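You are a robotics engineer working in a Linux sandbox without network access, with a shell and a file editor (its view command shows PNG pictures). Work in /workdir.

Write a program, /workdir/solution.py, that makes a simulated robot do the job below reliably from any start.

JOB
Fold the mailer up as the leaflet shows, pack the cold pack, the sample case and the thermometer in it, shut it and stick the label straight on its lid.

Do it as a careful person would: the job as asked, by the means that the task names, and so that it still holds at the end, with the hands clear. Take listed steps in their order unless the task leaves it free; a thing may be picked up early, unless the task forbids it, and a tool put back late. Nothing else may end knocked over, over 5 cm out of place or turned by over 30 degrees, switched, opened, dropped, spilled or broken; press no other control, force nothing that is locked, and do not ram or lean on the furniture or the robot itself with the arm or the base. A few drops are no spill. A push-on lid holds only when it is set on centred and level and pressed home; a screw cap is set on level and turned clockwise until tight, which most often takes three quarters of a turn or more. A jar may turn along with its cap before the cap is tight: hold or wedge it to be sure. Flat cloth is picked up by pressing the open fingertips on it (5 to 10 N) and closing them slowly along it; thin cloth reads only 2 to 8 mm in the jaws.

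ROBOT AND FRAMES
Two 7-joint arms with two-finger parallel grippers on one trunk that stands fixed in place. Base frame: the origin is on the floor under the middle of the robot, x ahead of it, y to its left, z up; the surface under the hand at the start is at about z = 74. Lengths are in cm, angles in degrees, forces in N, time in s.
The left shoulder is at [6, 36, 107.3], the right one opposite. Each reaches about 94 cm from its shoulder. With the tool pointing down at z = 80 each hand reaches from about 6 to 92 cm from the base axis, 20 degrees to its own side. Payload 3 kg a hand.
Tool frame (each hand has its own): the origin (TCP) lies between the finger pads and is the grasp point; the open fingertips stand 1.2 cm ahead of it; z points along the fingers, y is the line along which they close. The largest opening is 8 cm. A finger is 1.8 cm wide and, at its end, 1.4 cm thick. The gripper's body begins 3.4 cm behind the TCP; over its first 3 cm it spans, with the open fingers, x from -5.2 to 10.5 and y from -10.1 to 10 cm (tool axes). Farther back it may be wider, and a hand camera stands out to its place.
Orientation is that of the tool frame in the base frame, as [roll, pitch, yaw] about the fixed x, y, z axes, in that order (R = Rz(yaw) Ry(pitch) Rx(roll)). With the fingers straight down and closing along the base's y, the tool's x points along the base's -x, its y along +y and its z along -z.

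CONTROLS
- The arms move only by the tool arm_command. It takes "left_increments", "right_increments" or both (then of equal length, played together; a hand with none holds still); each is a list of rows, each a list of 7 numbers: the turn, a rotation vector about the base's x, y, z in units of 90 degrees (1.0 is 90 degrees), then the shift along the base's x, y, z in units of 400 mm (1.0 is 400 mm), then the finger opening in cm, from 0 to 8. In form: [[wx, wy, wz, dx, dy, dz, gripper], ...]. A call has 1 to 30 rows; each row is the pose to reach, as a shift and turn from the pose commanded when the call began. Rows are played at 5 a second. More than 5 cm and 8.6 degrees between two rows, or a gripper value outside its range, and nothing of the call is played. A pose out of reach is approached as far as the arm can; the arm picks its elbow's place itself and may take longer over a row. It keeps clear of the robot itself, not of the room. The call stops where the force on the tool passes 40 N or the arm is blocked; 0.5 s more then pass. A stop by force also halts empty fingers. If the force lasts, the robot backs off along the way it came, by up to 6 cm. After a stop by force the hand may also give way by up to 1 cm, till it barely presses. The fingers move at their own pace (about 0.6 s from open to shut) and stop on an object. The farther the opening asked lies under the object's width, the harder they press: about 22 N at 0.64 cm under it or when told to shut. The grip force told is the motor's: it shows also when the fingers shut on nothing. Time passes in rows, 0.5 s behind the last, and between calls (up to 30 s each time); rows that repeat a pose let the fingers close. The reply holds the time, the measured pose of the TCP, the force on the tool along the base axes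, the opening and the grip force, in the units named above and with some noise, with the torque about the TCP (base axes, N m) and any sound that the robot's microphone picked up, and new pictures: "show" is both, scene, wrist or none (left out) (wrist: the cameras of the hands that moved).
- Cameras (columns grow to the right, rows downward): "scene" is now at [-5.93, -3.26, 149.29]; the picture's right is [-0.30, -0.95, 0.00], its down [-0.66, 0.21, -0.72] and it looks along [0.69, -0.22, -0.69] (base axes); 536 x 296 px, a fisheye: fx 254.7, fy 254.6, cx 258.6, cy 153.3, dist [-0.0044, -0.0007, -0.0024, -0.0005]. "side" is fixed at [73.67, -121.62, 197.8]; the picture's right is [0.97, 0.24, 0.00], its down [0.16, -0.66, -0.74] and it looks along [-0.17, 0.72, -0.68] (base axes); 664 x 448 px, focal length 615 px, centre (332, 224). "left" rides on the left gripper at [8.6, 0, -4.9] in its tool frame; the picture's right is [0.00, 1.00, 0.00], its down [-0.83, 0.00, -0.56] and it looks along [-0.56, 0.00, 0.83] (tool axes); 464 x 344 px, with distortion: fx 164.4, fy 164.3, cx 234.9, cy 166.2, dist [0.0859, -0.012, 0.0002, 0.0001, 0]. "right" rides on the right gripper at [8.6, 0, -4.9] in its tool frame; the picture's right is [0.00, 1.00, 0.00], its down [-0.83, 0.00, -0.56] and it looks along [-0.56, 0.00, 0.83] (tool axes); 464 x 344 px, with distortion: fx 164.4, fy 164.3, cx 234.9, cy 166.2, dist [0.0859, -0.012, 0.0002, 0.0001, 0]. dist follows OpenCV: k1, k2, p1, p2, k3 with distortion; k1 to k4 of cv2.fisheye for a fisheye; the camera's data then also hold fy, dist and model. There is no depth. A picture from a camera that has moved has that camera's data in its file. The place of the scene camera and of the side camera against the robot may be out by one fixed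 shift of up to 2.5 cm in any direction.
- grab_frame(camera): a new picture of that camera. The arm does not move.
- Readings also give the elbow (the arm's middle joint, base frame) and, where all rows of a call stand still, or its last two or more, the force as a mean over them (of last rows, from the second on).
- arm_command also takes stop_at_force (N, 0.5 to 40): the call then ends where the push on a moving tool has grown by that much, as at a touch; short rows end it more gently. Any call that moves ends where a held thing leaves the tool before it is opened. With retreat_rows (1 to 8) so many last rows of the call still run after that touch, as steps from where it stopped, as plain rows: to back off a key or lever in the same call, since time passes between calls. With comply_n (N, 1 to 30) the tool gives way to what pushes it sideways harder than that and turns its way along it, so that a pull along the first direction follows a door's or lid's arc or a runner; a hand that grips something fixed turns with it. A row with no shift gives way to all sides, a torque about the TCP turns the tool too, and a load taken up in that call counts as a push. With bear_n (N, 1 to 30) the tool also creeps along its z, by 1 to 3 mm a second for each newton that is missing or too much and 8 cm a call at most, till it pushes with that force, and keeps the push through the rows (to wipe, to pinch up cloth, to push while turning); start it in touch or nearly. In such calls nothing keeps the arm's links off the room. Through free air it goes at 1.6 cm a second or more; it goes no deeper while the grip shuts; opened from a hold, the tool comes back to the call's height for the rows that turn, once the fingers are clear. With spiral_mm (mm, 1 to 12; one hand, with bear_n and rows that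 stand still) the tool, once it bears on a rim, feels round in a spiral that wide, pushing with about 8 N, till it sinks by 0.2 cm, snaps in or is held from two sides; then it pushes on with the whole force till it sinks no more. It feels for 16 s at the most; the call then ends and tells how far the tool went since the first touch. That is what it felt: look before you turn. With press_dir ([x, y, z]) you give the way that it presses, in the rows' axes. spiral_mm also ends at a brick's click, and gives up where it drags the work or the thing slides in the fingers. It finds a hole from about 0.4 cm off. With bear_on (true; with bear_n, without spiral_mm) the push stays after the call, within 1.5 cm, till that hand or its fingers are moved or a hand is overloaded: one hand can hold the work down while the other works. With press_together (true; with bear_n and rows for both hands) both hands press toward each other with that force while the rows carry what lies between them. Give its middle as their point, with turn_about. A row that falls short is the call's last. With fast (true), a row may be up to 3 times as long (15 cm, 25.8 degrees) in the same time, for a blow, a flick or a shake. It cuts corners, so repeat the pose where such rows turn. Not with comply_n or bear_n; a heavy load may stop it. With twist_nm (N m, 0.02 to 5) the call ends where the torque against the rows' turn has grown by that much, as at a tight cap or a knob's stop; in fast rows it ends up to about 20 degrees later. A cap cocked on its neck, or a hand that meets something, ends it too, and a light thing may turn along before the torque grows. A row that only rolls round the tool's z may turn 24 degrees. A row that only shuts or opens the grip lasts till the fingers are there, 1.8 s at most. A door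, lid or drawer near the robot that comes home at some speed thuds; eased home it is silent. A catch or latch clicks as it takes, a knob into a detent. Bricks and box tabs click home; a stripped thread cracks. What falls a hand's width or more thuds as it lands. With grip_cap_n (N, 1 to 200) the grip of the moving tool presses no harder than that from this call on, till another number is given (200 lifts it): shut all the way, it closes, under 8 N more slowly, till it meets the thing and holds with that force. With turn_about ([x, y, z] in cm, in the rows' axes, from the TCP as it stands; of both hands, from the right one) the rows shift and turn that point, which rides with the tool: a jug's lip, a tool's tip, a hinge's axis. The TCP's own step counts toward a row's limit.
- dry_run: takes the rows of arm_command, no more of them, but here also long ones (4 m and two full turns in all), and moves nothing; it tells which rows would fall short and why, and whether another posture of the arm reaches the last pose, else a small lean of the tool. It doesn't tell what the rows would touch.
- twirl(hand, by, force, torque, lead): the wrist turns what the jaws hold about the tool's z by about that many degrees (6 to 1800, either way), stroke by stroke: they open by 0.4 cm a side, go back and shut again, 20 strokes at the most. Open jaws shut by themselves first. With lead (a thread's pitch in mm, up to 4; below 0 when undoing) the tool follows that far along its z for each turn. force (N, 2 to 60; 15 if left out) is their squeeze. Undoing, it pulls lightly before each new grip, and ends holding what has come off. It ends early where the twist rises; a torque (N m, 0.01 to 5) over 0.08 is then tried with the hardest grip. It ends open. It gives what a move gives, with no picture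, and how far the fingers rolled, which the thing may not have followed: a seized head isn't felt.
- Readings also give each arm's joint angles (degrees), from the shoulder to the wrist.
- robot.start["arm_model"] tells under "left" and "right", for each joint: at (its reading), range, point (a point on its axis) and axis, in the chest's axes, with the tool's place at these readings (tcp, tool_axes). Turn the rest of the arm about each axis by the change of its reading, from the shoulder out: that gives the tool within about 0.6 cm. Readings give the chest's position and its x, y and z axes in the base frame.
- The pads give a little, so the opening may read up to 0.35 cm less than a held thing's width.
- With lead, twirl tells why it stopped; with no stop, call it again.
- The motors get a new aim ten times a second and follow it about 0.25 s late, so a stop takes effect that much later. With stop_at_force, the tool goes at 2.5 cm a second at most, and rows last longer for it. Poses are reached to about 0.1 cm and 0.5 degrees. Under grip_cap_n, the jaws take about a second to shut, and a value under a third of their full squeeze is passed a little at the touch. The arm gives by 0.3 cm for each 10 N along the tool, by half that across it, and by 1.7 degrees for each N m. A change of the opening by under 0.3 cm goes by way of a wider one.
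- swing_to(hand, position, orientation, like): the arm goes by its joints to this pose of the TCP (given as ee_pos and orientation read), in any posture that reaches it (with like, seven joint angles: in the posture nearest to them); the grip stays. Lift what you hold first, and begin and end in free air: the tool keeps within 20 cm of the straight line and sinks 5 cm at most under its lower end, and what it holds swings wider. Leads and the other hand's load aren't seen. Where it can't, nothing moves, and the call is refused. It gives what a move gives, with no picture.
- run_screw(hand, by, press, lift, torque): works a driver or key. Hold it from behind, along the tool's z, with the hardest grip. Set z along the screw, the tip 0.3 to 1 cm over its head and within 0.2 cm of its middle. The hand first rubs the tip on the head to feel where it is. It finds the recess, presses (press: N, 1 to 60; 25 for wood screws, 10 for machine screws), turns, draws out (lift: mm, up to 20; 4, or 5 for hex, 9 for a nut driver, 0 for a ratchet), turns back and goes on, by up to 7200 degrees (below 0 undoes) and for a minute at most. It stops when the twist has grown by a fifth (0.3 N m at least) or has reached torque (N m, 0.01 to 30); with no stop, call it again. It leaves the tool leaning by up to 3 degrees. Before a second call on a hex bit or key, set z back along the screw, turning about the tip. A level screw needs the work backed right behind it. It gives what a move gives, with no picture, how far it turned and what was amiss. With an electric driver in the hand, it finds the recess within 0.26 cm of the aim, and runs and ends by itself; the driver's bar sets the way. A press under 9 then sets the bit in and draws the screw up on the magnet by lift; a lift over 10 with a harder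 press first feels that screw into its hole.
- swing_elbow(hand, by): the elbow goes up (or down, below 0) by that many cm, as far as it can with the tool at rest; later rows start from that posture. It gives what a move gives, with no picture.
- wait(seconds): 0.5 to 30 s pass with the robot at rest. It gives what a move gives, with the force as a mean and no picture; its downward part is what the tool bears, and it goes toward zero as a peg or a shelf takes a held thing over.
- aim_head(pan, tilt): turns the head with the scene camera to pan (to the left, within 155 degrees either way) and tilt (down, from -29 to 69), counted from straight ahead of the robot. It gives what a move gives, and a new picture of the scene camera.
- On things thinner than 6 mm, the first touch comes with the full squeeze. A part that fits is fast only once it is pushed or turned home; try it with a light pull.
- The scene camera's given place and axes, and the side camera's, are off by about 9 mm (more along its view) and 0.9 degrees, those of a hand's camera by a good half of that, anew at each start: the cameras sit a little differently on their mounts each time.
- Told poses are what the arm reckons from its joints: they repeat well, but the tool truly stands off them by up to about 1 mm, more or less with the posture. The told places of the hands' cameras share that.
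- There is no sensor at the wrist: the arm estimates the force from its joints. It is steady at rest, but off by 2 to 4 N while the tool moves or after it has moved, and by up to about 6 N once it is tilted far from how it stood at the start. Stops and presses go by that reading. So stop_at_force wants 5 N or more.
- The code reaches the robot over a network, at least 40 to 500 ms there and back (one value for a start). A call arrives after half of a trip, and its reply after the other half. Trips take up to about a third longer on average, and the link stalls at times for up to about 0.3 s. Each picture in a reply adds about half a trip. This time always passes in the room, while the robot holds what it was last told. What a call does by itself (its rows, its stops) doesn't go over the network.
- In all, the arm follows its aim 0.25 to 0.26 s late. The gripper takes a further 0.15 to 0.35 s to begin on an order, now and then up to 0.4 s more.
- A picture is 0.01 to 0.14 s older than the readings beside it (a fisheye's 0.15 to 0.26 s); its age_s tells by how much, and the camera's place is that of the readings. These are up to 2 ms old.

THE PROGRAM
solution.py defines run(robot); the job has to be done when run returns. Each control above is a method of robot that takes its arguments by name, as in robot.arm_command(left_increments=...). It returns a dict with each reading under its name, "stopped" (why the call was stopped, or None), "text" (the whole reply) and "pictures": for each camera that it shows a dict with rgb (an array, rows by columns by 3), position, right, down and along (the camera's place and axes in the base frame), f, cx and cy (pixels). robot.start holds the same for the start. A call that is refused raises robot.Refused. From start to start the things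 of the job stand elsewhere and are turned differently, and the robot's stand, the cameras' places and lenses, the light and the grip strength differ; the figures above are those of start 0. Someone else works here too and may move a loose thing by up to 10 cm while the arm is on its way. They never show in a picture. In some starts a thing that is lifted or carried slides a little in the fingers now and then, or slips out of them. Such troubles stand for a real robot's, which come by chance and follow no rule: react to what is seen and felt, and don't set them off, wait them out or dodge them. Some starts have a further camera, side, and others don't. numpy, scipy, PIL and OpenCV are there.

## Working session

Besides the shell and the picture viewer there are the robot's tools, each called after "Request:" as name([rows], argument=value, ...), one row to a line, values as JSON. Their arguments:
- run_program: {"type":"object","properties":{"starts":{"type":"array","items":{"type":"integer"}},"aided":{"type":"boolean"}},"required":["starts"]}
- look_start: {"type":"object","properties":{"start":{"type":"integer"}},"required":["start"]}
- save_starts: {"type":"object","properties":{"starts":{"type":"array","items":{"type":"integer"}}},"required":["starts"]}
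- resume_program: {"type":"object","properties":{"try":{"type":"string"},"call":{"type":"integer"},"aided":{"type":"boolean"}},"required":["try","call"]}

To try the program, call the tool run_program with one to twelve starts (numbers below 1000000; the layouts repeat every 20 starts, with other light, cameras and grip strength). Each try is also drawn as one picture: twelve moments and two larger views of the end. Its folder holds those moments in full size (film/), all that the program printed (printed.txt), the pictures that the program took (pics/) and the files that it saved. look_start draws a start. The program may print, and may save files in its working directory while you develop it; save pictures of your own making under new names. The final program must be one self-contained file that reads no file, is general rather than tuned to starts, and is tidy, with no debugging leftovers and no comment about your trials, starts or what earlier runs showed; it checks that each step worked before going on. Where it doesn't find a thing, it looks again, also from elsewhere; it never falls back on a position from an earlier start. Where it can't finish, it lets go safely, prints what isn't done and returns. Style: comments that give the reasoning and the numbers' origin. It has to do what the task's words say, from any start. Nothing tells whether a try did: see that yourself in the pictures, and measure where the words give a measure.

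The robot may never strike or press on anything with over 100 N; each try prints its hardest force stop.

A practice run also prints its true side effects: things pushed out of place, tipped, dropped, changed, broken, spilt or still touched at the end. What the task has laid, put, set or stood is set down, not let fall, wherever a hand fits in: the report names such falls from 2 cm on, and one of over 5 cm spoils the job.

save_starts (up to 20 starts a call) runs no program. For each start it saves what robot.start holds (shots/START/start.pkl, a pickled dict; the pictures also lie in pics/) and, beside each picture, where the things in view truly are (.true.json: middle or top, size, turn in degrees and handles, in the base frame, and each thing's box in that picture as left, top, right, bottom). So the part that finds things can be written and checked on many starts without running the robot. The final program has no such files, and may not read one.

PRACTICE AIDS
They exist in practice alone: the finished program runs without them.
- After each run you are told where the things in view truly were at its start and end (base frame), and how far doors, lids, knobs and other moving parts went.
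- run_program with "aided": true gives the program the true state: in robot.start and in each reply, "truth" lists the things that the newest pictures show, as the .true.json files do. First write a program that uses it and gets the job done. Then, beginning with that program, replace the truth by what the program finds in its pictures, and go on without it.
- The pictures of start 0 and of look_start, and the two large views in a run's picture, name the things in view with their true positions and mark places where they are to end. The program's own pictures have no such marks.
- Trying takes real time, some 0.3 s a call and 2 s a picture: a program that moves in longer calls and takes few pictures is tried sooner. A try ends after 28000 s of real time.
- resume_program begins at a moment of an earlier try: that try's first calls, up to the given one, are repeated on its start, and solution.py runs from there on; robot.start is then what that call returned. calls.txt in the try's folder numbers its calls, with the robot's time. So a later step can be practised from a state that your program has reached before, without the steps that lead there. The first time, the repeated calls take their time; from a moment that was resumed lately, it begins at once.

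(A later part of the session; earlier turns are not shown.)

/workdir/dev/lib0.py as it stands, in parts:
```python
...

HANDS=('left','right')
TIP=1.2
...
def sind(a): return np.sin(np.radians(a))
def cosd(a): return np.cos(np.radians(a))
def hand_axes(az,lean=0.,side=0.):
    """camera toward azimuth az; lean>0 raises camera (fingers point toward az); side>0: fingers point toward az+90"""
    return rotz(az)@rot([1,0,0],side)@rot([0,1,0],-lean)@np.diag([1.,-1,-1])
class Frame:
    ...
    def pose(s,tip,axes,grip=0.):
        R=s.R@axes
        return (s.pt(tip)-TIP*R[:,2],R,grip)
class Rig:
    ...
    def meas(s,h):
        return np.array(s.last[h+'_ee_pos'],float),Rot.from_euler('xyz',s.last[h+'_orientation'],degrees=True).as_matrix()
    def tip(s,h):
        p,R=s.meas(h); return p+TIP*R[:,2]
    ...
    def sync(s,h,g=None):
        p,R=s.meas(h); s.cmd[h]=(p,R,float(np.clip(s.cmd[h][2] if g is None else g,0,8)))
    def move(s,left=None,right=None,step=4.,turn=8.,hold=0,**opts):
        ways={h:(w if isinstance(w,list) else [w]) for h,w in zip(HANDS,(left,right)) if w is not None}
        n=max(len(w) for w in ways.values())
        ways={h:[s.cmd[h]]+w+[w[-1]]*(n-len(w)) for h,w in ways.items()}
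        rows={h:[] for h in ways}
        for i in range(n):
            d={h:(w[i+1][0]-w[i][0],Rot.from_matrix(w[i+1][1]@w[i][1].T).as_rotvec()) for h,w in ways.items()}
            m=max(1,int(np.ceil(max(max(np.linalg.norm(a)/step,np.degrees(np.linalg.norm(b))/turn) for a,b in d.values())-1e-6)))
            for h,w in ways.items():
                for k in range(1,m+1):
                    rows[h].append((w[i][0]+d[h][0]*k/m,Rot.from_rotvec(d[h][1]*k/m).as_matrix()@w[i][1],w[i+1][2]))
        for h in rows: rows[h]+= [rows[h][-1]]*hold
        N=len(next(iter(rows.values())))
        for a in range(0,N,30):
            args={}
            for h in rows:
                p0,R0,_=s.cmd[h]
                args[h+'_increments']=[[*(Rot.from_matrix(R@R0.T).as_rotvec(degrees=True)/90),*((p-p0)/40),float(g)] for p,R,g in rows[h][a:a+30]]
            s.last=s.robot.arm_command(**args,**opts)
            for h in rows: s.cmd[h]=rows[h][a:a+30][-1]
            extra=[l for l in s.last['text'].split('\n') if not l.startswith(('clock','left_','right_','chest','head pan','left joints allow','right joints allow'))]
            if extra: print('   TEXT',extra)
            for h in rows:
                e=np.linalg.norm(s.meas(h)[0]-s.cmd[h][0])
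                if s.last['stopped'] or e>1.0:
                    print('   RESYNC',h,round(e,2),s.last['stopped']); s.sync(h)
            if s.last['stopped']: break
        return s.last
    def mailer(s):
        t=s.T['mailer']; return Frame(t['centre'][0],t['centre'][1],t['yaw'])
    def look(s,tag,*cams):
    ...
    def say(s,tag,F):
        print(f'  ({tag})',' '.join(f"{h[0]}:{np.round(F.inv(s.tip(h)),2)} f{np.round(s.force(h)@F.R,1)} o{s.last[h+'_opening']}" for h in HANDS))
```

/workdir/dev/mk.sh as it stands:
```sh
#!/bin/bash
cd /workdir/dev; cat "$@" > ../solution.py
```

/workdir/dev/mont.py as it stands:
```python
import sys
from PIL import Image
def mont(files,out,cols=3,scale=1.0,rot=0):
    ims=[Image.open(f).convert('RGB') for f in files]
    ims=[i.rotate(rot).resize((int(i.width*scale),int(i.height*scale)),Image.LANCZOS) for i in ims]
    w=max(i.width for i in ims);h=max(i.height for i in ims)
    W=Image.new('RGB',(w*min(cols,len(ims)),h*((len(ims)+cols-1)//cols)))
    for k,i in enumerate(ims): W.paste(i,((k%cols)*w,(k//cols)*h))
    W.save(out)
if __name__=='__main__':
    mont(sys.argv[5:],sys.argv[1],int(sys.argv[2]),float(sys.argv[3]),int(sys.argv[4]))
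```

Request:
run_program(starts=[14], aided=true)

```text
start 14: the program ran to its end; ended at 67 s after 31 calls; force stops 1, the hardest at 40 N; side effects: send box is still touched; picture: runs/005_start14/film.png
truly, at the start (base frame, cm): mailer middle [47.9, 1.3, 74.1], turned -91.0 degrees; cold pack middle [53.4, 35.4, 74.9], turned -168.0 degrees; mailer inside top [48.3, 1.3, 74.3], turned -91.0 degrees; sample case middle [60.3, 22.5, 75.0], turned -105.0 degrees; thermometer middle [62.5, 43.3, 74.8], turned 110.0 degrees; label middle [47.3, -37.3, 81.5], turned -74.0 degrees; mailer left inner wall middle [48.4, 21.7, 74.1], turned to 0.0 degrees (shut 90.0, open 0.0); mailer right back ear middle [57.0, -11.8, 74.1], turned to 0.0 degrees (shut 90.0, open 0.0); mailer left wall top middle [48.3, 18.3, 74.1], turned to 0.0 degrees (shut 90.0, open 0.0); mailer right outer wall middle [47.5, -12.2, 74.1], turned to 0.0 degrees (shut 90.0, open 0.0); mailer right wall top middle [47.4, -15.7, 74.1], turned to 0.0 degrees (shut 90.0, open 0.0); mailer right lid wing middle [66.7, -10.7, 74.1], turned to 0.0 degrees (shut 90.0, open 0.0); mailer right inner wall middle [47.4, -19.1, 74.1], turned to 0.0 degrees (shut 90.0, open 0.0); mailer back wall middle [57.4, 1.1, 74.1], turned to -0.0 degrees (shut 90.0, open 0.0); mailer left outer wall middle [48.2, 14.8, 74.1], turned to 0.0 degrees (shut 90.0, open 0.0); mailer lid middle [66.8, 0.8, 74.1], turned to -0.0 degrees (shut 90.0, open 0.0)
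truly, at the end (base frame, cm): mailer middle [48.4, 1.3, 74.1], turned -91.0 degrees; cold pack middle [53.4, 35.4, 74.9], turned -168.0 degrees; mailer inside top [48.8, 1.3, 74.3], turned -91.0 degrees; sample case middle [60.3, 22.5, 75.0], turned -105.0 degrees; thermometer middle [62.5, 43.3, 74.8], turned 110.0 degrees; label middle [47.3, -37.3, 81.5], turned -74.0 degrees; mailer left outer wall middle [48.6, 14.8, 74.2], turned to 0.0 degrees (shut 90.0, open 0.0); mailer left wall top middle [48.7, 18.3, 74.2], turned to -0.0 degrees (shut 90.0, open 0.0); mailer left back ear middle [58.0, 14.0, 74.2], turned to 0.0 degrees (shut 90.0, open 0.0); mailer right front ear middle [38.7, -11.4, 74.2], turned to -0.0 degrees (shut 90.0, open 0.0); mailer front wall middle [38.9, 1.5, 74.1], turned to 0.0 degrees (shut 90.0, open 0.0); mailer left inner wall middle [48.8, 21.7, 74.2], turned to -0.0 degrees (shut 90.0, open 0.0); mailer left front ear middle [39.2, 14.3, 74.2], turned to 0.0 degrees (shut 90.0, open 0.0); mailer back wall middle [57.9, 1.1, 74.1], turned to 0.0 degrees (shut 90.0, open 0.0); mailer right outer wall middle [48.1, -12.2, 74.2], turned to 0.0 degrees (shut 90.0, open 0.0); mailer left lid wing middle [67.7, 12.5, 74.1], turned to 0.0 degrees (shut 90.0, open 0.0)
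truly, parts that move: mailer left inner wall turns from 90 (shut) to 0 (open) degrees: 0 at the start, 0 to 0 on the way, -0 at the end; mailer right back ear turns from 90 (shut) to 0 (open) degrees: 0 at the start, 0 to 0 on the way, 0 at the end; mailer left wall top turns from 90 (shut) to 0 (open) degrees: 0 at the start, 0 to 0 on the way, -0 at the end; mailer right outer wall turns from 90 (shut) to 0 (open) degrees: 0 at the start, 0 to 0 on the way, 0 at the end; mailer right wall top turns from 90 (shut) to 0 (open) degrees: 0 at the start, 0 to 0 on the way, -0 at the end; mailer right lid wing turns from 90 (shut) to 0 (open) degrees: 0 at the start, 0 to 0 on the way, 0 at the end; mailer right inner wall turns from 90 (shut) to 0 (open) degrees: 0 at the start, 0 to 0 on the way, 0 at the end; mailer back wall turns from 90 (shut) to 0 (open) degrees: -0 at the start, -0 to -0 on the way, 0 at the end
0.0
[at15] t=19.1 M [48.2, 1.3, 74.1] -91.0 0 BW=-0 FW=0 LBE=0 LFE=0 LIW=-0 LOW=0 LWT=-0 RFE=0 ROW=0 RWT=-0
   TEXT ['stops so far: 1, the hardest at 40 N']
  (at30) l:[-9.02  2.05  0.59] f[-0.6 -0.9  0.6] o0.0 r:[  6.98 -13.08   2.74] f[-0.4 -0.7 -0.4] o0.0
[at30] t=21.3 M [48.2, 1.3, 74.1] -91.0 0 BW=0 FW=0 LBE=0 LFE=0 LIW=-0 LOW=0 LWT=-0 RFE=0 ROW=0 RWT=-0
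   TEXT ['stops so far: 1, the hardest at 40 N']
  (at60) l:[-9.02  2.05  0.59] f[-1.3 -0.7  1.9] o0.0 r:[  7.06 -10.97   4.56] f[ 0.4 -0.6  0.4] o0.0
[at60] t=24.1 M [48.3, 1.3, 74.1] -91.0 0 BW=-0 FW=0 LBE=0 LFE=0 LIW=-0 LOW=0 LWT=-0 RFE=0 ROW=0 RWT=-0
   TEXT ['stops so far: 1, the hardest at 40 N']
  (rel) l:[-9.02  2.05  0.59] f[-1.1 -0.6  1.3] o0.0 r:[  7.04 -15.94   4.58] f[ 0.6 -0.4  0.4] o0.0
[rel60] t=26.2 M [48.3, 1.3, 74.1] -91.0 0 BW=-0 FW=0 LBE=0 LFE=0 LIW=-0 LLW=0 LOW=0 LWT=-0 RFE=0 ROW=0
   TEXT ['stops so far: 1, the hardest at 40 N']
  (at90) l:[-9.03  2.05  0.59] f[-1.6  0.1  2.5] o0.0 r:[ 7.03 -7.92  5.02] f[-0.9  0.1  0.6] o0.0
[at90] t=29.2 M [48.3, 1.3, 74.1] -91.0 0 BW=-0 FW=0 LBE=0 LFE=0 LIW=-0 LOW=0 LWT=-0 RFE=0 ROW=0 RWT=-0
   TEXT ['stops so far: 1, the hardest at 40 N']
  (rel) l:[-9.02  2.05  0.59] f[-1.4  1.2  1.9] o0.0 r:[  7.01 -12.88   5.06] f[-0.4 -0.9  0.5] o0.0
[rel90] t=31.4 M [48.3, 1.3, 74.1] -91.0 0 BW=-0 FW=0 LBE=0 LFE=0 LIW=-0 LLW=0 LOW=0 LWT=-0 RFE=0 ROW=0
   TEXT ['stops so far: 1, the hardest at 40 N']
  (at120) l:[-9.02  2.05  0.59] f[-1.2  2.7  2.6] o0.0 r:[ 7.02 -5.5   4.57] f[-1.  -3.   0.3] o0.0
[at120] t=34.5 M [48.3, 1.3, 74.1] -91.0 0 BW=-0 FW=0 LBE=0 LFE=0 LIW=-0 LOW=0 LWT=-0 RFE=0 ROW=0 RWT=-0
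   TEXT ['stops so far: 1, the hardest at 40 N']
  (rel) l:[-9.02  2.05  0.59] f[-0.3  1.6  0.8] o0.0 r:[  7.02 -12.93   5.03] f[-0.9  0.3  1.3] o0.0
[rel120] t=37.4 M [48.3, 1.3, 74.1] -91.0 0 BW=-0 FW=0 LBE=0 LFE=0 LIW=-0 LLW=0 LOW=0 LWT=-0 RFE=0 ROW=0
   TEXT ['stops so far: 1, the hardest at 40 N']
  (at145) l:[-9.02  2.05  0.59] f[-0.2 -0.4  1.8] o0.0 r:[ 7.05 -3.8   3.13] f[-0.7 -0.   0.5] o0.0
[at145] t=41.4 M [48.4, 1.3, 74.1] -91.0 0 BW=-0 FW=0 LBE=0 LFE=0 LIW=-0 LOW=0 LWT=-0 RFE=0 ROW=0 RWT=-0
   TEXT ['stops so far: 1, the hardest at 40 N']
  (rel) l:[-9.02  2.04  0.59] f[-0.1  1.8  1. ] o0.0 r:[  7.03 -12.99   5.03] f[-0.2 -0.1  0.5] o0.0
[rel145] t=44.7 M [48.4, 1.3, 74.1] -91.0 0 BW=-0 FW=0 LBE=0 LFE=0 LIW=-0 LOW=0 LWT=-0 RFE=0 ROW=0 RWT=-0
[later] t=44.7 M [48.4, 1.3, 74.1] -91.0 0 BW=0 FW=0 LBE=0 LFE=0 LIW=-0 LLW=0 LOW=0 LWT=-0 RFE=-0 ROW=0
```

```bash
cd /workdir; head -22 runs/005_start14/printed.txt | cut -c1-330; python3 dev/mont.py pics/m.png 2 1 0 runs/005_start14/v01* runs/005_start14/v12*
```

```text
  (above) l:[-9.02  1.99  3.03] f[-0.9  1.1  0.1] o0.0 r:[  7.03 -15.06   3.  ] f[-0.1  0.3 -0.1] o0.0
   TEXT ["stopped in row 12 (left hand): the force on the tool changed by as much as was asked; the commanded pose now lies on the row's line, as far along as the tool got"]
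   RESYNC left 1.06 stopped in row 12 (left hand): the force on the tool changed by as much as was asked; the commanded pose now lies on the row's line, as far along as the tool got
  (hold) l:[-9.02  2.06  0.56] f[-0.9 -0.1  2.2] o0.0 r:[  7.04 -15.06   3.  ] f[-0.5  0.2  0.4] o0.0
   TEXT ["stopped in row 14 (right hand): the force on the tool changed by as much as was asked; the commanded pose now lies on the row's line, as far along as the tool got"]
   RESYNC right 0.55 stopped in row 14 (right hand): the force on the tool changed by as much as was asked; the commanded pose now lies on the row's line, as far along as the tool got
  (table) l:[-9.02  2.04  0.58] f[-2.4  0.1 -0.1] o0.0 r:[  7.03 -15.06   0.05] f[ 0.6 -0.7  2.2] o0.0
  (hover) l:[-9.02  2.05  0.58] f[-2.3  0.2 -0.1] o0.0 r:[  7.02 -15.06   0.05] f[ 0.2 -0.8  1.2] o0.0
   TEXT ['stops so far: 1, the hardest at 40 N', 'stopped in row 1 (right hand): the force on the tool passed its limit at 40 N (the readings are from after the stop); the commanded pose is now the measured one']
   RESYNC right 0.53 stopped in row 1 (right hand): the force on the tool passed its limit at 40 N (the readings are from after the stop); the commanded pose is now the measured one
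  (edge) l:[-9.03  2.07  0.61] f[-1.9 -0.8  0.3] o0.0 r:[  6.97 -14.73   0.05] f[-0.5 -0.3  1. ] o0.13
   TEXT ['stops so far: 1, the hardest at 40 N']
  (edge) l:[-9.02  2.05  0.59] f[-3.2 -4.8 14.7] o0.0 r:[  6.98 -13.98   0.05] f[-1.1 -3.1  2.1] o0.0
   TEXT ['stops so far: 1, the hardest at 40 N']
  (edge) l:[-9.02  2.06  0.59] f[-0.7 -0.4  1.5] o0.0 r:[  7.   -13.88   0.07] f[-1.5 -1.7  1.2] o0.0
   TEXT ['stops so far: 1, the hardest at 40 N']
  (edge) l:[-9.02  2.06  0.59] f[-0.7 -0.1  1.2] o0.0 r:[  6.98 -13.77   0.08] f[-0.5 -2.4  0.9] o0.0
   TEXT ['stops so far: 1, the hardest at 40 N']
  (at15) l:[-9.02  2.05  0.59] f[-0.9 -0.5  0.3] o0.0 r:[  7.03 -13.63   1.44] f[-0.9 -0.1  0.2] o0.0
[at15] t=19.1 M [48.2, 1.3, 74.1] -91.0 0 BW=-0 FW=0 LBE=0 LFE=0 LIW=-0 LOW=0 LWT=-0 RFE=0 ROW=0 RWT=-0
   TEXT ['stops so far: 1, the hardest at 40 N']
  (at30) l:[-9.02  2.05  0.59] f[-0.6 -0.9  0.6] o0.0 r:[  6.98 -13.08   2.74] f[-0.4 -0.7 -0.4] o0.0
```

View /workdir/pics/m.png

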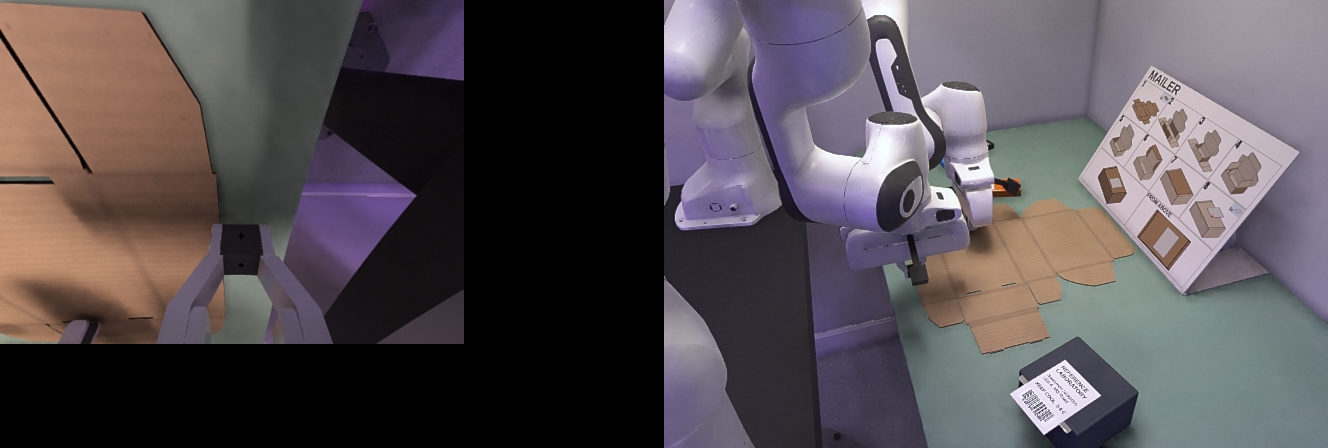

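```bash
cd /workdir; python3 - <<'EOF'
s=open('dev/lib0.py').read()
s=s.replace("HANDS=('left','right')","""def print(*a):
    with open('log.txt','a') as f: f.write(' '.join(map(str,a))+'\\n')
HANDS=('left','right')""")
s=s.replace("'right joints allow'))]","'right joints allow','stops so far','stopped in'))]")
s=s.replace("print('   RESYNC',h,round(e,2),s.last['stopped'])","print('   RESYNC',h,round(e,2),str(s.last['stopped'])[:90])")
s+='''
    def touch(s,h,depth,press=0.):
        p,R,g=s.cmd[h]
        s.move(**{h:(p-[0,0,depth],R,g)},stop_at_force=6,step=.25)
        z=s.tip(h)[2]
        if press:
            p,R,g=s.cmd[h]; s.move(**{h:(p-[0,0,press*.03],R,g)},step=.15)
        return z
'''
open('dev/lib0.py','w').write(s)
EOF
cat > dev/last.sh <<'EOF'
#!/bin/bash
cd /workdir; ls -d runs/* | sort -t/ -k2 -n | tail -${1:-1} | head -1
EOF
chmod +x dev/last.sh
cat > dev/e2.py <<'EOF'
def run(robot):
    g=Rig(robot); F=g.mailer()
    AL=hand_axes(90,0,-10); AR=hand_axes(0,0,0)
    g.move(left=[F.pose([-25,0,25],hand_axes(180)),F.pose([-9,2,1.5],AL)],right=[F.pose([15,-5,25],hand_axes(-45)),F.pose([7,-15,1],AR)])
    g.touch('left',2,12); g.say('hold',F)
    z0=g.touch('right',1.5)-74
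    g.move(right=F.pose([7,-15,z0+.5],AR))
    g.move(right=F.pose([7,-15,z0+.1],AR)); g.say('hover',F)
    for v in (-14.2,-14.0,-13.9,-13.8):
        g.move(right=F.pose([7,v,z0+.1],AR),hold=3); g.say('edge',F)
    def P(th,back=0):
        if th<=90:
            v=-6.4-6.15*cosd(th)-.15*sind(th)+0.2*cosd(th); z=z0+.1+6.15*sind(th)-1.2*th/90
        else:
            r=5.0; v=-6.4-r*cosd(th)-.15*sind(th); z=.15+r*sind(th)-.15*cosd(th)
        return F.pose([7,v-1.4-back,z],AR)
    a=0
    for b in (15,30,60,90,120,145):
        g.move(right=[P(t) for t in np.arange(a+5,b+1,5)],hold=3); g.say(f'at{b}',F); g.look(f'at{b}','right')
        if g.T['mailer front wall']['now']<3: return
        if b>=60:
            g.move(right=[P(t) for t in np.arange(b,89,-10)]+[P(min(b,90),5)],hold=3); g.say('rel',F); g.look(f'rel{b}','right')
            a=min(b,90)
        else: a=b
    robot.wait(seconds=20); g.look('later','right','side')
EOF
dev/mk.sh lib0.py e2.py
```

```text
(no output)
```

Request:
run_program(starts=[14], aided=true)

```text
start 14: the program ran to its end; ended at 21 s after 12 calls; force stops 0; side effects: send box is still touched; picture: runs/006_start14/film.png
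truly, at the start (base frame, cm): mailer middle [47.9, 1.3, 74.1], turned -91.0 degrees; cold pack middle [53.4, 35.4, 74.9], turned -168.0 degrees; mailer inside top [48.3, 1.3, 74.3], turned -91.0 degrees; sample case middle [60.3, 22.5, 75.0], turned -105.0 degrees; thermometer middle [62.5, 43.3, 74.8], turned 110.0 degrees; label middle [47.3, -37.3, 81.5], turned -74.0 degrees; mailer left inner wall middle [48.4, 21.7, 74.1], turned to 0.0 degrees (shut 90.0, open 0.0); mailer right back ear middle [57.0, -11.8, 74.1], turned to 0.0 degrees (shut 90.0, open 0.0); mailer left wall top middle [48.3, 18.3, 74.1], turned to 0.0 degrees (shut 90.0, open 0.0); mailer right outer wall middle [47.5, -12.2, 74.1], turned to 0.0 degrees (shut 90.0, open 0.0); mailer right wall top middle [47.4, -15.7, 74.1], turned to 0.0 degrees (shut 90.0, open 0.0); mailer right lid wing middle [66.7, -10.7, 74.1], turned to 0.0 degrees (shut 90.0, open 0.0); mailer right inner wall middle [47.4, -19.1, 74.1], turned to 0.0 degrees (shut 90.0, open 0.0); mailer back wall middle [57.4, 1.1, 74.1], turned to -0.0 degrees (shut 90.0, open 0.0); mailer left outer wall middle [48.2, 14.8, 74.1], turned to 0.0 degrees (shut 90.0, open 0.0); mailer lid middle [66.8, 0.8, 74.1], turned to -0.0 degrees (shut 90.0, open 0.0)
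truly, at the end (base frame, cm): mailer middle [48.2, 1.3, 74.1], turned -91.0 degrees; cold pack middle [53.4, 35.4, 74.9], turned -168.0 degrees; mailer inside top [48.6, 1.3, 74.3], turned -91.0 degrees; sample case middle [60.3, 22.5, 75.0], turned -105.0 degrees; thermometer middle [62.5, 43.3, 74.8], turned 110.0 degrees; label middle [47.3, -37.3, 81.5], turned -74.0 degrees; mailer left outer wall middle [48.4, 14.8, 74.2], turned to 0.0 degrees (shut 90.0, open 0.0); mailer right front ear middle [38.6, -11.4, 74.2], turned to 0.0 degrees (shut 90.0, open 0.0); mailer left wall top middle [48.4, 18.3, 74.2], turned to -0.0 degrees (shut 90.0, open 0.0); mailer front wall middle [38.7, 1.5, 74.2], turned to 0.1 degrees (shut 90.0, open 0.0); mailer left back ear middle [57.8, 14.0, 74.2], turned to 0.0 degrees (shut 90.0, open 0.0); mailer left inner wall middle [48.5, 21.7, 74.2], turned to -0.0 degrees (shut 90.0, open 0.0); mailer left front ear middle [39.0, 14.3, 74.2], turned to 0.0 degrees (shut 90.0, open 0.0); mailer back wall middle [57.8, 1.2, 74.1], turned to 0.0 degrees (shut 90.0, open 0.0); mailer right outer wall middle [48.0, -12.2, 74.2], turned to 0.0 degrees (shut 90.0, open 0.0); mailer right wall top middle [47.9, -15.7, 74.2], turned to -0.0 degrees (shut 90.0, open 0.0)
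truly, parts that move: mailer left inner wall turns from 90 (shut) to 0 (open) degrees: 0 at the start, 0 to 0 on the way, -0 at the end; mailer right back ear turns from 90 (shut) to 0 (open) degrees: 0 at the start, 0 to 0 on the way, 0 at the end; mailer left wall top turns from 90 (shut) to 0 (open) degrees: 0 at the start, 0 to 0 on the way, -0 at the end; mailer right outer wall turns from 90 (shut) to 0 (open) degrees: 0 at the start, 0 to 0 on the way, 0 at the end; mailer right wall top turns from 90 (shut) to 0 (open) degrees: 0 at the start, 0 to 0 on the way, -0 at the end; mailer right lid wing turns from 90 (shut) to 0 (open) degrees: 0 at the start, 0 to 0 on the way, 0 at the end; mailer right inner wall turns from 90 (shut) to 0 (open) degrees: 0 at the start, 0 to 0 on the way, 0 at the end; mailer back wall turns from 90 (shut) to 0 (open) degrees: -0 at the start, -0 to -0 on the way, 0 at the end
```

```bash
cd /workdir; cat $(dev/last.sh)/log.txt
```

```text
   RESYNC left 1.08 stopped in row 6 (left hand): the force on the tool changed by as much as was asked; the c
  (hold) l:[-8.97  2.05  0.5 ] f[-1.3 -0.7  8.3] o0.0 r:[  7.02 -15.04   1.02] f[-0.3 -0.3  0.4] o0.0
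   RESYNC right 0.56 stopped in row 6 (right hand): the force on the tool changed by as much as was asked; the 
  (hover) l:[-8.98  2.03  0.56] f[-1.3  1.4  1.2] o0.0 r:[  6.97 -14.91   0.09] f[ 0.6 -0.3  0.8] o0.0
  (edge) l:[-8.98  2.03  0.56] f[-0.9  0.9  2.1] o0.0 r:[  7.05 -14.12   0.1 ] f[-0.6 -0.   1.1] o0.0
  (edge) l:[-9.01  2.04  0.56] f[-1.3  1.   2.9] o0.0 r:[  7.03 -13.91   0.14] f[-1.4 -1.2  1.4] o0.0
  (edge) l:[-8.99  2.03  0.56] f[-0.6  0.7  2.6] o0.0 r:[  7.03 -13.84   0.13] f[-0.8 -1.3  1.4] o0.0
  (edge) l:[-9.    2.04  0.56] f[-1.2  0.2  2.4] o0.0 r:[  7.04 -13.71   0.13] f[-1.  -0.5  0.5] o0.0
  (at15) l:[-8.99  2.04  0.56] f[-0.9 -0.2  2.5] o0.0 r:[  7.05 -13.52   1.54] f[-0.6 -1.1 -0.4] o0.0
[at15] t=20.9 M [48.2, 1.3, 74.1] -91.0 0 BW=0 FW=0 LBE=0 LFE=0 LIW=-0 LOW=0 LWT=-0 RFE=0 ROW=0 RWT=-0
```

```bash
cd /workdir; python3 - <<'EOF'
s=open('dev/lib0.py').read()
s=s.replace("            if s.last['stopped']: break","            if s.last['stopped']:\n                for h in HANDS: s.sync(h)\n                break")
s=s.replace("if s.last['stopped'] or e>1.0:","if (s.last['stopped'] or e>1.0) and 'as was asked' not in str(s.last['stopped']):")
open('dev/lib0.py','w').write(s)
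s=open('dev/e2.py').read()
s=s.replace("    g.touch('left',2,12); g.say('hold',F)\n","")
s=s.replace("    g.move(right=F.pose([7,-15,z0+.1],AR))","    g.touch('left',2,15); g.say('hold',F)\n    g.move(right=F.pose([7,-15,z0+.1],AR))")
open('dev/e2.py','w').write(s)
EOF
dev/mk.sh lib0.py e2.py
```

```text
(no output)
```

Request:
run_program(starts=[14], aided=true)

```text
start 14: the program ran to its end; ended at 21 s after 12 calls; force stops 0; side effects: send box is still touched; send box front is still touched; send box does not stay where it was left; picture: runs/007_start14/film.png
truly, at the start (base frame, cm): mailer middle [47.9, 1.3, 74.1], turned -91.0 degrees; cold pack middle [53.4, 35.4, 74.9], turned -168.0 degrees; mailer inside top [48.3, 1.3, 74.3], turned -91.0 degrees; sample case middle [60.3, 22.5, 75.0], turned -105.0 degrees; thermometer middle [62.5, 43.3, 74.8], turned 110.0 degrees; label middle [47.3, -37.3, 81.5], turned -74.0 degrees; mailer left inner wall middle [48.4, 21.7, 74.1], turned to 0.0 degrees (shut 90.0, open 0.0); mailer right back ear middle [57.0, -11.8, 74.1], turned to 0.0 degrees (shut 90.0, open 0.0); mailer left wall top middle [48.3, 18.3, 74.1], turned to 0.0 degrees (shut 90.0, open 0.0); mailer right outer wall middle [47.5, -12.2, 74.1], turned to 0.0 degrees (shut 90.0, open 0.0); mailer right wall top middle [47.4, -15.7, 74.1], turned to 0.0 degrees (shut 90.0, open 0.0); mailer right lid wing middle [66.7, -10.7, 74.1], turned to 0.0 degrees (shut 90.0, open 0.0); mailer right inner wall middle [47.4, -19.1, 74.1], turned to 0.0 degrees (shut 90.0, open 0.0); mailer back wall middle [57.4, 1.1, 74.1], turned to -0.0 degrees (shut 90.0, open 0.0); mailer left outer wall middle [48.2, 14.8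, 74.1], turned to 0.0 degrees (shut 90.0, open 0.0); mailer lid middle [66.8, 0.8, 74.1], turned to -0.0 degrees (shut 90.0, open 0.0)
truly, at the end (base frame, cm): mailer middle [48.2, 1.3, 74.7], turned -90.0 degrees; cold pack middle [53.4, 35.4, 74.9], turned -168.0 degrees; mailer inside top [48.6, 1.3, 74.9], turned -90.0 degrees; sample case middle [60.3, 22.5, 75.0], turned -105.0 degrees; thermometer middle [62.5, 43.3, 74.8], turned 110.0 degrees; label middle [47.3, -37.3, 81.5], turned -74.0 degrees; mailer left outer wall middle [48.3, 14.8, 74.1], turned to 3.2 degrees (shut 90.0, open 0.0); mailer right front ear middle [38.7, -11.5, 75.6], turned to 0.0 degrees (shut 90.0, open 0.0); mailer left wall top middle [48.3, 18.2, 74.2], turned to -0.0 degrees (shut 90.0, open 0.0); mailer front wall middle [38.7, 1.3, 74.9], turned to 2.8 degrees (shut 90.0, open 0.0); mailer left back ear middle [57.7, 14.0, 74.2], turned to 3.0 degrees (shut 90.0, open 0.0); mailer left inner wall middle [48.4, 21.7, 74.2], turned to -0.0 degrees (shut 90.0, open 0.0); mailer back wall middle [57.8, 1.2, 74.7], turned to 0.2 degrees (shut 90.0, open 0.0); mailer left front ear middle [38.9, 14.2, 74.3], turned to 2.8 degrees (shut 90.0, open 0.0); mailer right outer wall middle [48.1, -12.2, 75.5], turned to -0.0 degrees (shut 90.0, open 0.0); mailer right wall top middle [48.1, -15.7, 75.7], turned to -0.0 degrees (shut 90.0, open 0.0)
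truly, parts that move: mailer left inner wall turns from 90 (shut) to 0 (open) degrees: 0 at the start, 0 to 0 on the way, -0 at the end; mailer right back ear turns from 90 (shut) to 0 (open) degrees: 0 at the start, 0 to 0 on the way, 0 at the end; mailer left wall top turns from 90 (shut) to 0 (open) degrees: 0 at the start, 0 to 0 on the way, -0 at the end; mailer right outer wall turns from 90 (shut) to 0 (open) degrees: 0 at the start, 0 to 0 on the way, -0 at the end; mailer right wall top turns from 90 (shut) to 0 (open) degrees: 0 at the start, 0 to 0 on the way, -0 at the end; mailer right lid wing turns from 90 (shut) to 0 (open) degrees: 0 at the start, 0 to 0 on the way, 0 at the end; mailer right inner wall turns from 90 (shut) to 0 (open) degrees: 0 at the start, 0 to 0 on the way, 0 at the end; mailer back wall turns from 90 (shut) to 0 (open) degrees: -0 at the start, -0 to 0.2 on the way, 0.2 at the end
```

```bash
cd /workdir; cat $(dev/last.sh)/log.txt
```

```text
  (hold) l:[-8.98  2.04  0.49] f[-2.7 -2.1  9.7] o0.0 r:[  7.06 -14.96   0.55] f[ 0.4 -0.1  0.6] o0.0
  (hover) l:[-8.98  2.04  0.49] f[-3.1 -1.6  9.2] o0.0 r:[  7.03 -15.     0.14] f[0.9 0.2 1. ] o0.0
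  (edge) l:[-8.98  2.04  0.49] f[-2.9 -1.7  9.9] o0.0 r:[  6.99 -14.19   0.15] f[-0.8 -0.5  0.7] o0.0
  (edge) l:[-8.98  2.06  0.5 ] f[-2.1 -0.9 10. ] o0.0 r:[  7.   -14.02   0.19] f[-0.6 -2.6  1.3] o0.0
  (edge) l:[-8.97  2.08  0.5 ] f[-1.6 -1.   9.3] o0.0 r:[  7.04 -13.98   0.18] f[-0. -3.  1.] o0.0
  (edge) l:[-8.99  2.14  0.51] f[-0.9 -0.   9. ] o0.0 r:[  7.03 -13.82   0.17] f[-0.3 -2.4  1.2] o0.0
  (at15) l:[-8.97  2.18  0.52] f[-1.   0.5  9.1] o0.0 r:[  7.05 -13.61   1.57] f[ 0.6 -3.6 -1.2] o0.0
[at15] t=20.7 M [48.2, 1.3, 74.7] -90.0 3 BW=0 FW=3 LBE=3 LFE=3 LIW=-0 LOW=3 LWT=-0 RFE=0 ROW=-0 RWT=-0
```

```bash
cd /workdir; cat > dev/e2.py <<'EOF'
def run(robot):
    g=Rig(robot); F=g.mailer()
    AL=hand_axes(90,-25,0); AR=hand_axes(-90,0,0); U=2.5
    g.move(left=[F.pose([-25,0,25],hand_axes(180)),F.pose([0,3,1.5],AL)],right=[F.pose([15,-5,25],hand_axes(-90)),F.pose([U,-14.5,1],AR)])
    z0=g.touch('right',1.5)-74
    g.move(right=F.pose([U,-14.5,z0+.5],AR))
    g.touch('left',2,18); g.say('hold',F)
    g.move(right=F.pose([U,-14.5,z0+.1],AR)); g.say('hover',F)
    def P(th,back=0):
        if th<=90:
            v=-6.4-6.15*cosd(th)-.15*sind(th)+0.2*cosd(th); z=z0+.1+6.15*sind(th)-1.2*th/90
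        else:
            r=5.0; v=-6.4-r*cosd(th)-.15*sind(th); z=.15+r*sind(th)-.15*cosd(th)
        return F.pose([U,v-.88-back,z],AR)
    a=-5
    for b in (15,30,60,90,120,145):
        g.move(right=[P(t) for t in np.arange(a+5,b+1,5)],hold=3); g.say(f'at{b}',F); g.look(f'at{b}','right')
        if b>=60:
            g.move(right=[P(t) for t in np.arange(b,89,-10)]+[P(min(b,90),5)],hold=3); g.say('rel',F); g.look(f'rel{b}','right')
            a=min(b,90)
        else: a=b
    robot.wait(seconds=20); g.look('later','right','side')
EOF
dev/mk.sh lib0.py e2.py
```

```text
(no output)
```

Request:
run_program(starts=[14], aided=true)

```text
start 14: the program ran to its end; ended at 51 s after 29 calls; force stops 1, the hardest at 40 N; side effects: send box is still touched; picture: runs/008_start14/film.png
truly, at the start (base frame, cm): mailer middle [47.9, 1.3, 74.1], turned -91.0 degrees; cold pack middle [53.4, 35.4, 74.9], turned -168.0 degrees; mailer inside top [48.3, 1.3, 74.3], turned -91.0 degrees; sample case middle [60.3, 22.5, 75.0], turned -105.0 degrees; thermometer middle [62.5, 43.3, 74.8], turned 110.0 degrees; label middle [47.3, -37.3, 81.5], turned -74.0 degrees; mailer left inner wall middle [48.4, 21.7, 74.1], turned to 0.0 degrees (shut 90.0, open 0.0); mailer right back ear middle [57.0, -11.8, 74.1], turned to 0.0 degrees (shut 90.0, open 0.0); mailer left wall top middle [48.3, 18.3, 74.1], turned to 0.0 degrees (shut 90.0, open 0.0); mailer right outer wall middle [47.5, -12.2, 74.1], turned to 0.0 degrees (shut 90.0, open 0.0); mailer right wall top middle [47.4, -15.7, 74.1], turned to 0.0 degrees (shut 90.0, open 0.0); mailer right lid wing middle [66.7, -10.7, 74.1], turned to 0.0 degrees (shut 90.0, open 0.0); mailer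 right inner wall middle [47.4, -19.1, 74.1], turned to 0.0 degrees (shut 90.0, open 0.0); mailer back wall middle [57.4, 1.1, 74.1], turned to -0.0 degrees (shut 90.0, open 0.0); mailer left outer wall middle [48.2, 14.8, 74.1], turned to 0.0 degrees (shut 90.0, open 0.0); mailer lid middle [66.8, 0.8, 74.1], turned to -0.0 degrees (shut 90.0, open 0.0)
truly, at the end (base frame, cm): mailer middle [48.1, 1.2, 74.1], turned -91.0 degrees; cold pack middle [53.4, 35.4, 74.9], turned -168.0 degrees; mailer inside top [48.5, 1.2, 74.3], turned -91.0 degrees; sample case middle [60.3, 22.5, 75.0], turned -105.0 degrees; thermometer middle [62.5, 43.3, 74.8], turned 110.0 degrees; label middle [47.3, -37.3, 81.5], turned -74.0 degrees; mailer back wall middle [57.7, 1.0, 74.1], turned to 0.0 degrees (shut 90.0, open 0.0); mailer front wall middle [38.6, 1.4, 74.2], turned to 0.2 degrees (shut 90.0, open 0.0); mailer right front ear middle [38.4, -11.5, 74.2], turned to -0.0 degrees (shut 90.0, open 0.0); mailer left outer wall middle [48.4, 14.7, 74.1], turned to 0.0 degrees (shut 90.0, open 0.0); mailer right outer wall middle [47.8, -12.3, 74.1], turned to 0.0 degrees (shut 90.0, open 0.0); mailer left back ear middle [57.8, 13.9, 74.2], turned to 0.0 degrees (shut 90.0, open 0.0); mailer right back ear middle [57.3, -11.8, 74.1], turned to 0.0 degrees (shut 90.0, open 0.0); mailer lid middle [67.0, 0.8, 74.1], turned to -0.0 degrees (shut 90.0, open 0.0); mailer left front ear middle [38.9, 14.3, 74.2], turned to -0.0 degrees (shut 90.0, open 0.0); mailer left wall top middle [48.5, 18.2, 74.2], turned to -0.0 degrees (shut 90.0, open 0.0)
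truly, parts that move: mailer left inner wall turns from 90 (shut) to 0 (open) degrees: 0 at the start, 0 to 0 on the way, 0 at the end; mailer right back ear turns from 90 (shut) to 0 (open) degrees: 0 at the start, 0 to 0 on the way, 0 at the end; mailer left wall top turns from 90 (shut) to 0 (open) degrees: 0 at the start, 0 to 0 on the way, -0 at the end; mailer right outer wall turns from 90 (shut) to 0 (open) degrees: 0 at the start, 0 to 0 on the way, 0 at the end; mailer right wall top turns from 90 (shut) to 0 (open) degrees: 0 at the start, 0 to 0 on the way, -0 at the end; mailer right lid wing turns from 90 (shut) to 0 (open) degrees: 0 at the start, 0 to 0 on the way, 0 at the end; mailer right inner wall turns from 90 (shut) to 0 (open) degrees: 0 at the start, 0 to 0 on the way, 0 at the end; mailer back wall turns from 90 (shut) to 0 (open) degrees: -0 at the start, -0 to -0 on the way, 0 at the end
```

```bash
cd /workdir; cat $(dev/last.sh)/log.txt
```

```text
   RESYNC right 0.58 stopped in row 6 (right hand): the force on the tool passed its limit at 40 N (the reading
  (hold) l:[0.02 3.02 0.69] f[-4.4 -2.6 14.5] o0.0 r:[  2.49 -14.57   0.57] f[ 0.5 -0.4  1. ] o0.0
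  (hover) l:[0.02 3.03 0.69] f[-4.7 -3.1 14.2] o0.0 r:[  2.49 -14.49   0.21] f[ 1.  -0.9  1.4] o0.0
  (at15) l:[0.04 3.17 0.7 ] f[-2.  -0.6 13.6] o0.0 r:[  2.48 -13.06   1.58] f[-1.  -0.   0.6] o0.0
[at15] t=14.6 M [48.1, 1.2, 74.1] -91.0 0 BW=0 FW=0 LBE=0 LFE=0 LOW=0 LWT=-0 L=0 RBE=0 RFE=0 ROW=0
  (at30) l:[0.04 3.17 0.7 ] f[-1.8 -1.3 13.5] o0.0 r:[  2.52 -12.47   2.85] f[-1.3 -0.1  0.5] o0.0
[at30] t=16.9 M [48.1, 1.2, 74.1] -91.0 0 BW=0 FW=0 LBE=0 LFE=0 LOW=0 LWT=-0 L=-0 RBE=0 RFE=0 ROW=0
  (at60) l:[0.04 3.17 0.7 ] f[-2.5 -1.1 13.4] o0.0 r:[  2.53 -10.38   4.67] f[-0.9 -0.3 -0.5] o0.0
[at60] t=19.7 M [48.1, 1.2, 74.1] -91.0 0 BW=0 FW=0 LBE=0 LFE=0 LOW=0 LWT=-0 L=-0 RBE=0 RFE=0 ROW=0
  (rel) l:[0.04 3.17 0.7 ] f[-2.1 -1.3 12.9] o0.0 r:[  2.58 -15.36   4.73] f[-0.6 -0.8 -0.4] o0.0
[rel60] t=21.8 M [48.1, 1.2, 74.1] -91.0 0 BW=0 FW=0 LBE=0 LOW=0 LWT=-0 L=-0 RBE=0 RFE=0 ROW=0 RWT=-0
   TEXT ['right hand out of reach, approached as far as the arm can: row 3 (row 3: the arm would meet the other arm; short by 0.3 cm and 0.0 degrees)']
   RESYNC right 2.36 None
  (at90) l:[0.04 3.17 0.7 ] f[-1.4 -1.7 12.8] o0.0 r:[ 2.53 -9.77  4.9 ] f[ 0.5 -0.5  0. ] o0.0
[at90] t=23.4 M [48.1, 1.2, 74.1] -91.0 0 BW=0 FW=0 LBE=0 LFE=0 LOW=0 LWT=-0 L=-0 RBE=0 RFE=0 ROW=0
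   TEXT ['right hand out of reach, approached as far as the arm can: row 1 (row 1: the arm would meet the other arm; short by 2.4 cm and 0.0 degrees)']
   RESYNC right 2.67 None
  (rel) l:[0.04 3.17 0.7 ] f[-1.8 -1.7 13.3] o0.0 r:[ 2.53 -9.76  4.92] f[ 0.4 -0.7  0.1] o0.0
[rel90] t=24.7 M [48.1, 1.2, 74.1] -91.0 0 BW=0 FW=0 LBE=0 LFE=0 LOW=0 LWT=-0 L=-0 RBE=0 RFE=0 ROW=0
   TEXT ['right hand out of reach, approached as far as the arm can: row 1 (row 1: the arm would meet the other arm; short by 2.8 cm and 0.0 degrees)']
   RESYNC right 4.87 None
  (at120) l:[0.04 3.17 0.7 ] f[-1.8 -1.7 13.2] o0.0 r:[ 2.53 -9.76  4.92] f[ 0.8 -0.8  0. ] o0.0
[at120] t=25.9 M [48.1, 1.2, 74.1] -91.0 0 BW=0 FW=0 LBE=0 LFE=0 LOW=0 LWT=-0 L=-0 RBE=0 RFE=0 ROW=0
   TEXT ['right hand out of reach, approached as far as the arm can: row 1 (row 1: the arm would meet the other arm; short by 2.4 cm and 0.0 degrees)']
   RESYNC right 2.67 None
  (rel) l:[0.04 3.17 0.7 ] f[-1.8 -1.6 13.2] o0.0 r:[ 2.53 -9.76  4.92] f[ 0.9 -0.7 -0.1] o0.0
[rel120] t=27.2 M [48.1, 1.2, 74.1] -91.0 0 BW=0 FW=0 LBE=0 LFE=-0 LOW=0 LWT=-0 L=-0 RBE=0 RFE=-0 ROW=0
   TEXT ['right hand out of reach, approached as far as the arm can: row 1 (row 1: the arm would meet the other arm; short by 2.8 cm and 0.0 degrees)']
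   RESYNC right 6.74 None
  (at145) l:[0.04 3.17 0.7 ] f[-1.8 -1.6 13.4] o0.0 r:[ 2.53 -9.76  4.92] f[ 0.7 -0.7  0. ] o0.0
[at145] t=28.4 M [48.1, 1.2, 74.1] -91.0 0 BW=0 FW=0 LBE=0 LFE=-0 LOW=0 LWT=-0 L=-0 RBE=0 RFE=-0 ROW=0
   TEXT ['right hand out of reach, approached as far as the arm can: row 1 (row 1: the arm would meet the other arm; short by 3.4 cm and 0.0 degrees)']
   RESYNC right 2.67 None
  (rel) l:[0.04 3.17 0.7 ] f[-1.8 -1.5 13.4] o0.0 r:[ 2.53 -9.76  4.92] f[ 0.4 -0.7  0.1] o0.0
[rel145] t=29.7 M [48.1, 1.2, 74.1] -91.0 0 BW=0 FW=0 LBE=0 LFE=-0 LOW=0 LWT=-0 L=-0 RBE=0 RFE=-0 ROW=0
[later] t=29.7 M [48.1, 1.2, 74.1] -91.0 0 BW=0 FW=0 LBE=0 LFE=-0 LOW=0 LWT=-0 L=-0 RBE=0 RFE=-0 ROW=0
```

```bash
cd /workdir; python3 - <<'EOF'
s=open('dev/lib0.py').read()
s=s.replace("stop_at_force=6,step=.25","stop_at_force=5,step=.08")
s+='''
    def trim(s,h,pose,n=2,step=.15):
        s.move(**{h:pose},step=step)
        for k in range(n):
            e=pose[0]-s.meas(h)[0]
            if abs(e[2])<.025 and np.linalg.norm(e)<.07: break
            p,R,g=s.cmd[h]; s.move(**{h:(p+e,R,g)},step=step)
def low(A):
    return .875*abs(A[2,0])+1.4*abs(A[2,1])
'''
open('dev/lib0.py','w').write(s)
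EOF
cat > dev/e2.py <<'EOF'
def run(robot):
    g=Rig(robot); F=g.mailer()
    AL=hand_axes(180,-25,15); AR=hand_axes(0,-20,0); U=3.5
    g.move(left=[F.pose([-20,0,20],hand_axes(180)),F.pose([-4,1,low(AL)+.9],AL)],right=[F.pose([15,-5,20],hand_axes(0)),F.pose([U,-14.4,low(AR)+.6],AR)])
    z0=g.touch('right',1.2)-74; print('z0',z0,low(AR))
    g.move(right=F.pose([U,-14.4,z0+.3],AR))
    g.touch('left',1.2,20); g.say('hold',F)
    g.trim('right',F.pose([U,-14.4,z0+.06],AR)); g.say('hover',F)
    def P(th,back=0):
        if th<=90:
            v=-6.4-6.15*cosd(th)-.15*sind(th)+0.25*cosd(th); z=z0+.06+6.15*sind(th)-1.2*th/90
        else:
            r=5.0; v=-6.4-r*cosd(th)-.15*sind(th); z=.15+r*sind(th)-.15*cosd(th)+low(AR)
        return F.pose([U,v-1.4-back,z],AR)
    g.move(right=P(0),step=.1);g.say('edge',F)
    a=0
    for b in (15,30,60,90,120,145):
        g.move(right=[P(t) for t in np.arange(a+5,b+1,5)],hold=3,step=.3 if b==15 else 1); g.say(f'at{b}',F); g.look(f'at{b}','right')
        if b>=60:
            g.move(right=[P(t) for t in np.arange(b,89,-10)]+[P(min(b,90),5)],hold=3); g.say('rel',F); g.look(f'rel{b}','right')
            a=min(b,90)
        else: a=b
    robot.wait(seconds=20); g.look('later','right','side')
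EOF
dev/mk.sh lib0.py e2.py
```

```text
(no output)
```

Request:
run_program(starts=[14], aided=true)

```text
start 14: the program ran to its end; ended at 72 s after 32 calls; force stops 0; side effects: send box is still touched; picture: runs/009_start14/film.png
truly, at the start (base frame, cm): mailer middle [47.9, 1.3, 74.1], turned -91.0 degrees; cold pack middle [53.4, 35.4, 74.9], turned -168.0 degrees; mailer inside top [48.3, 1.3, 74.3], turned -91.0 degrees; sample case middle [60.3, 22.5, 75.0], turned -105.0 degrees; thermometer middle [62.5, 43.3, 74.8], turned 110.0 degrees; label middle [47.3, -37.3, 81.5], turned -74.0 degrees; mailer left inner wall middle [48.4, 21.7, 74.1], turned to 0.0 degrees (shut 90.0, open 0.0); mailer right back ear middle [57.0, -11.8, 74.1], turned to 0.0 degrees (shut 90.0, open 0.0); mailer left wall top middle [48.3, 18.3, 74.1], turned to 0.0 degrees (shut 90.0, open 0.0); mailer right outer wall middle [47.5, -12.2, 74.1], turned to 0.0 degrees (shut 90.0, open 0.0); mailer right wall top middle [47.4, -15.7, 74.1], turned to 0.0 degrees (shut 90.0, open 0.0); mailer right lid wing middle [66.7, -10.7, 74.1], turned to 0.0 degrees (shut 90.0, open 0.0); mailer right inner wall middle [47.4, -19.1, 74.1], turned to 0.0 degrees (shut 90.0, open 0.0); mailer back wall middle [57.4, 1.1, 74.1], turned to -0.0 degrees (shut 90.0, open 0.0); mailer left outer wall middle [48.2, 14.8, 74.1], turned to 0.0 degrees (shut 90.0, open 0.0); mailer lid middle [66.8, 0.8, 74.1], turned to -0.0 degrees (shut 90.0, open 0.0)
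truly, at the end (base frame, cm): mailer middle [48.1, 1.3, 74.1], turned -91.0 degrees; cold pack middle [53.4, 35.4, 74.9], turned -168.0 degrees; mailer inside top [48.5, 1.3, 74.3], turned -91.0 degrees; sample case middle [60.3, 22.5, 75.0], turned -105.0 degrees; thermometer middle [62.5, 43.3, 74.8], turned 110.0 degrees; label middle [47.3, -37.3, 81.5], turned -74.0 degrees; mailer front wall middle [38.6, 1.5, 74.2], turned to 0.5 degrees (shut 90.0, open 0.0); mailer left outer wall middle [48.3, 14.8, 74.1], turned to 0.0 degrees (shut 90.0, open 0.0); mailer back wall middle [57.7, 1.1, 74.1], turned to 0.0 degrees (shut 90.0, open 0.0); mailer right front ear middle [38.4, -11.4, 74.2], turned to -0.0 degrees (shut 90.0, open 0.0); mailer left back ear middle [57.8, 14.0, 74.2], turned to 0.0 degrees (shut 90.0, open 0.0); mailer left wall top middle [48.4, 18.3, 74.2], turned to -0.0 degrees (shut 90.0, open 0.0); mailer left front ear middle [38.9, 14.3, 74.2], turned to -0.0 degrees (shut 90.0, open 0.0); mailer left inner wall middle [48.5, 21.7, 74.2], turned to -0.0 degrees (shut 90.0, open 0.0); mailer right outer wall middle [47.8, -12.2, 74.2], turned to 0.0 degrees (shut 90.0, open 0.0); mailer lid middle [67.0, 0.9, 74.2], turned to -0.0 degrees (shut 90.0, open 0.0)
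truly, parts that move: mailer left inner wall turns from 90 (shut) to 0 (open) degrees: 0 at the start, 0 to 0 on the way, -0 at the end; mailer right back ear turns from 90 (shut) to 0 (open) degrees: 0 at the start, 0 to 0 on the way, 0 at the end; mailer left wall top turns from 90 (shut) to 0 (open) degrees: 0 at the start, 0 to 0 on the way, -0 at the end; mailer right outer wall turns from 90 (shut) to 0 (open) degrees: 0 at the start, 0 to 0 on the way, 0 at the end; mailer right wall top turns from 90 (shut) to 0 (open) degrees: 0 at the start, 0 to 0 on the way, -0 at the end; mailer right lid wing turns from 90 (shut) to 0 (open) degrees: 0 at the start, 0 to 0 on the way, 0 at the end; mailer right inner wall turns from 90 (shut) to 0 (open) degrees: 0 at the start, 0 to 0 on the way, 0 at the end; mailer back wall turns from 90 (shut) to 0 (open) degrees: -0 at the start, -0 to -0 on the way, 0 at the end
```

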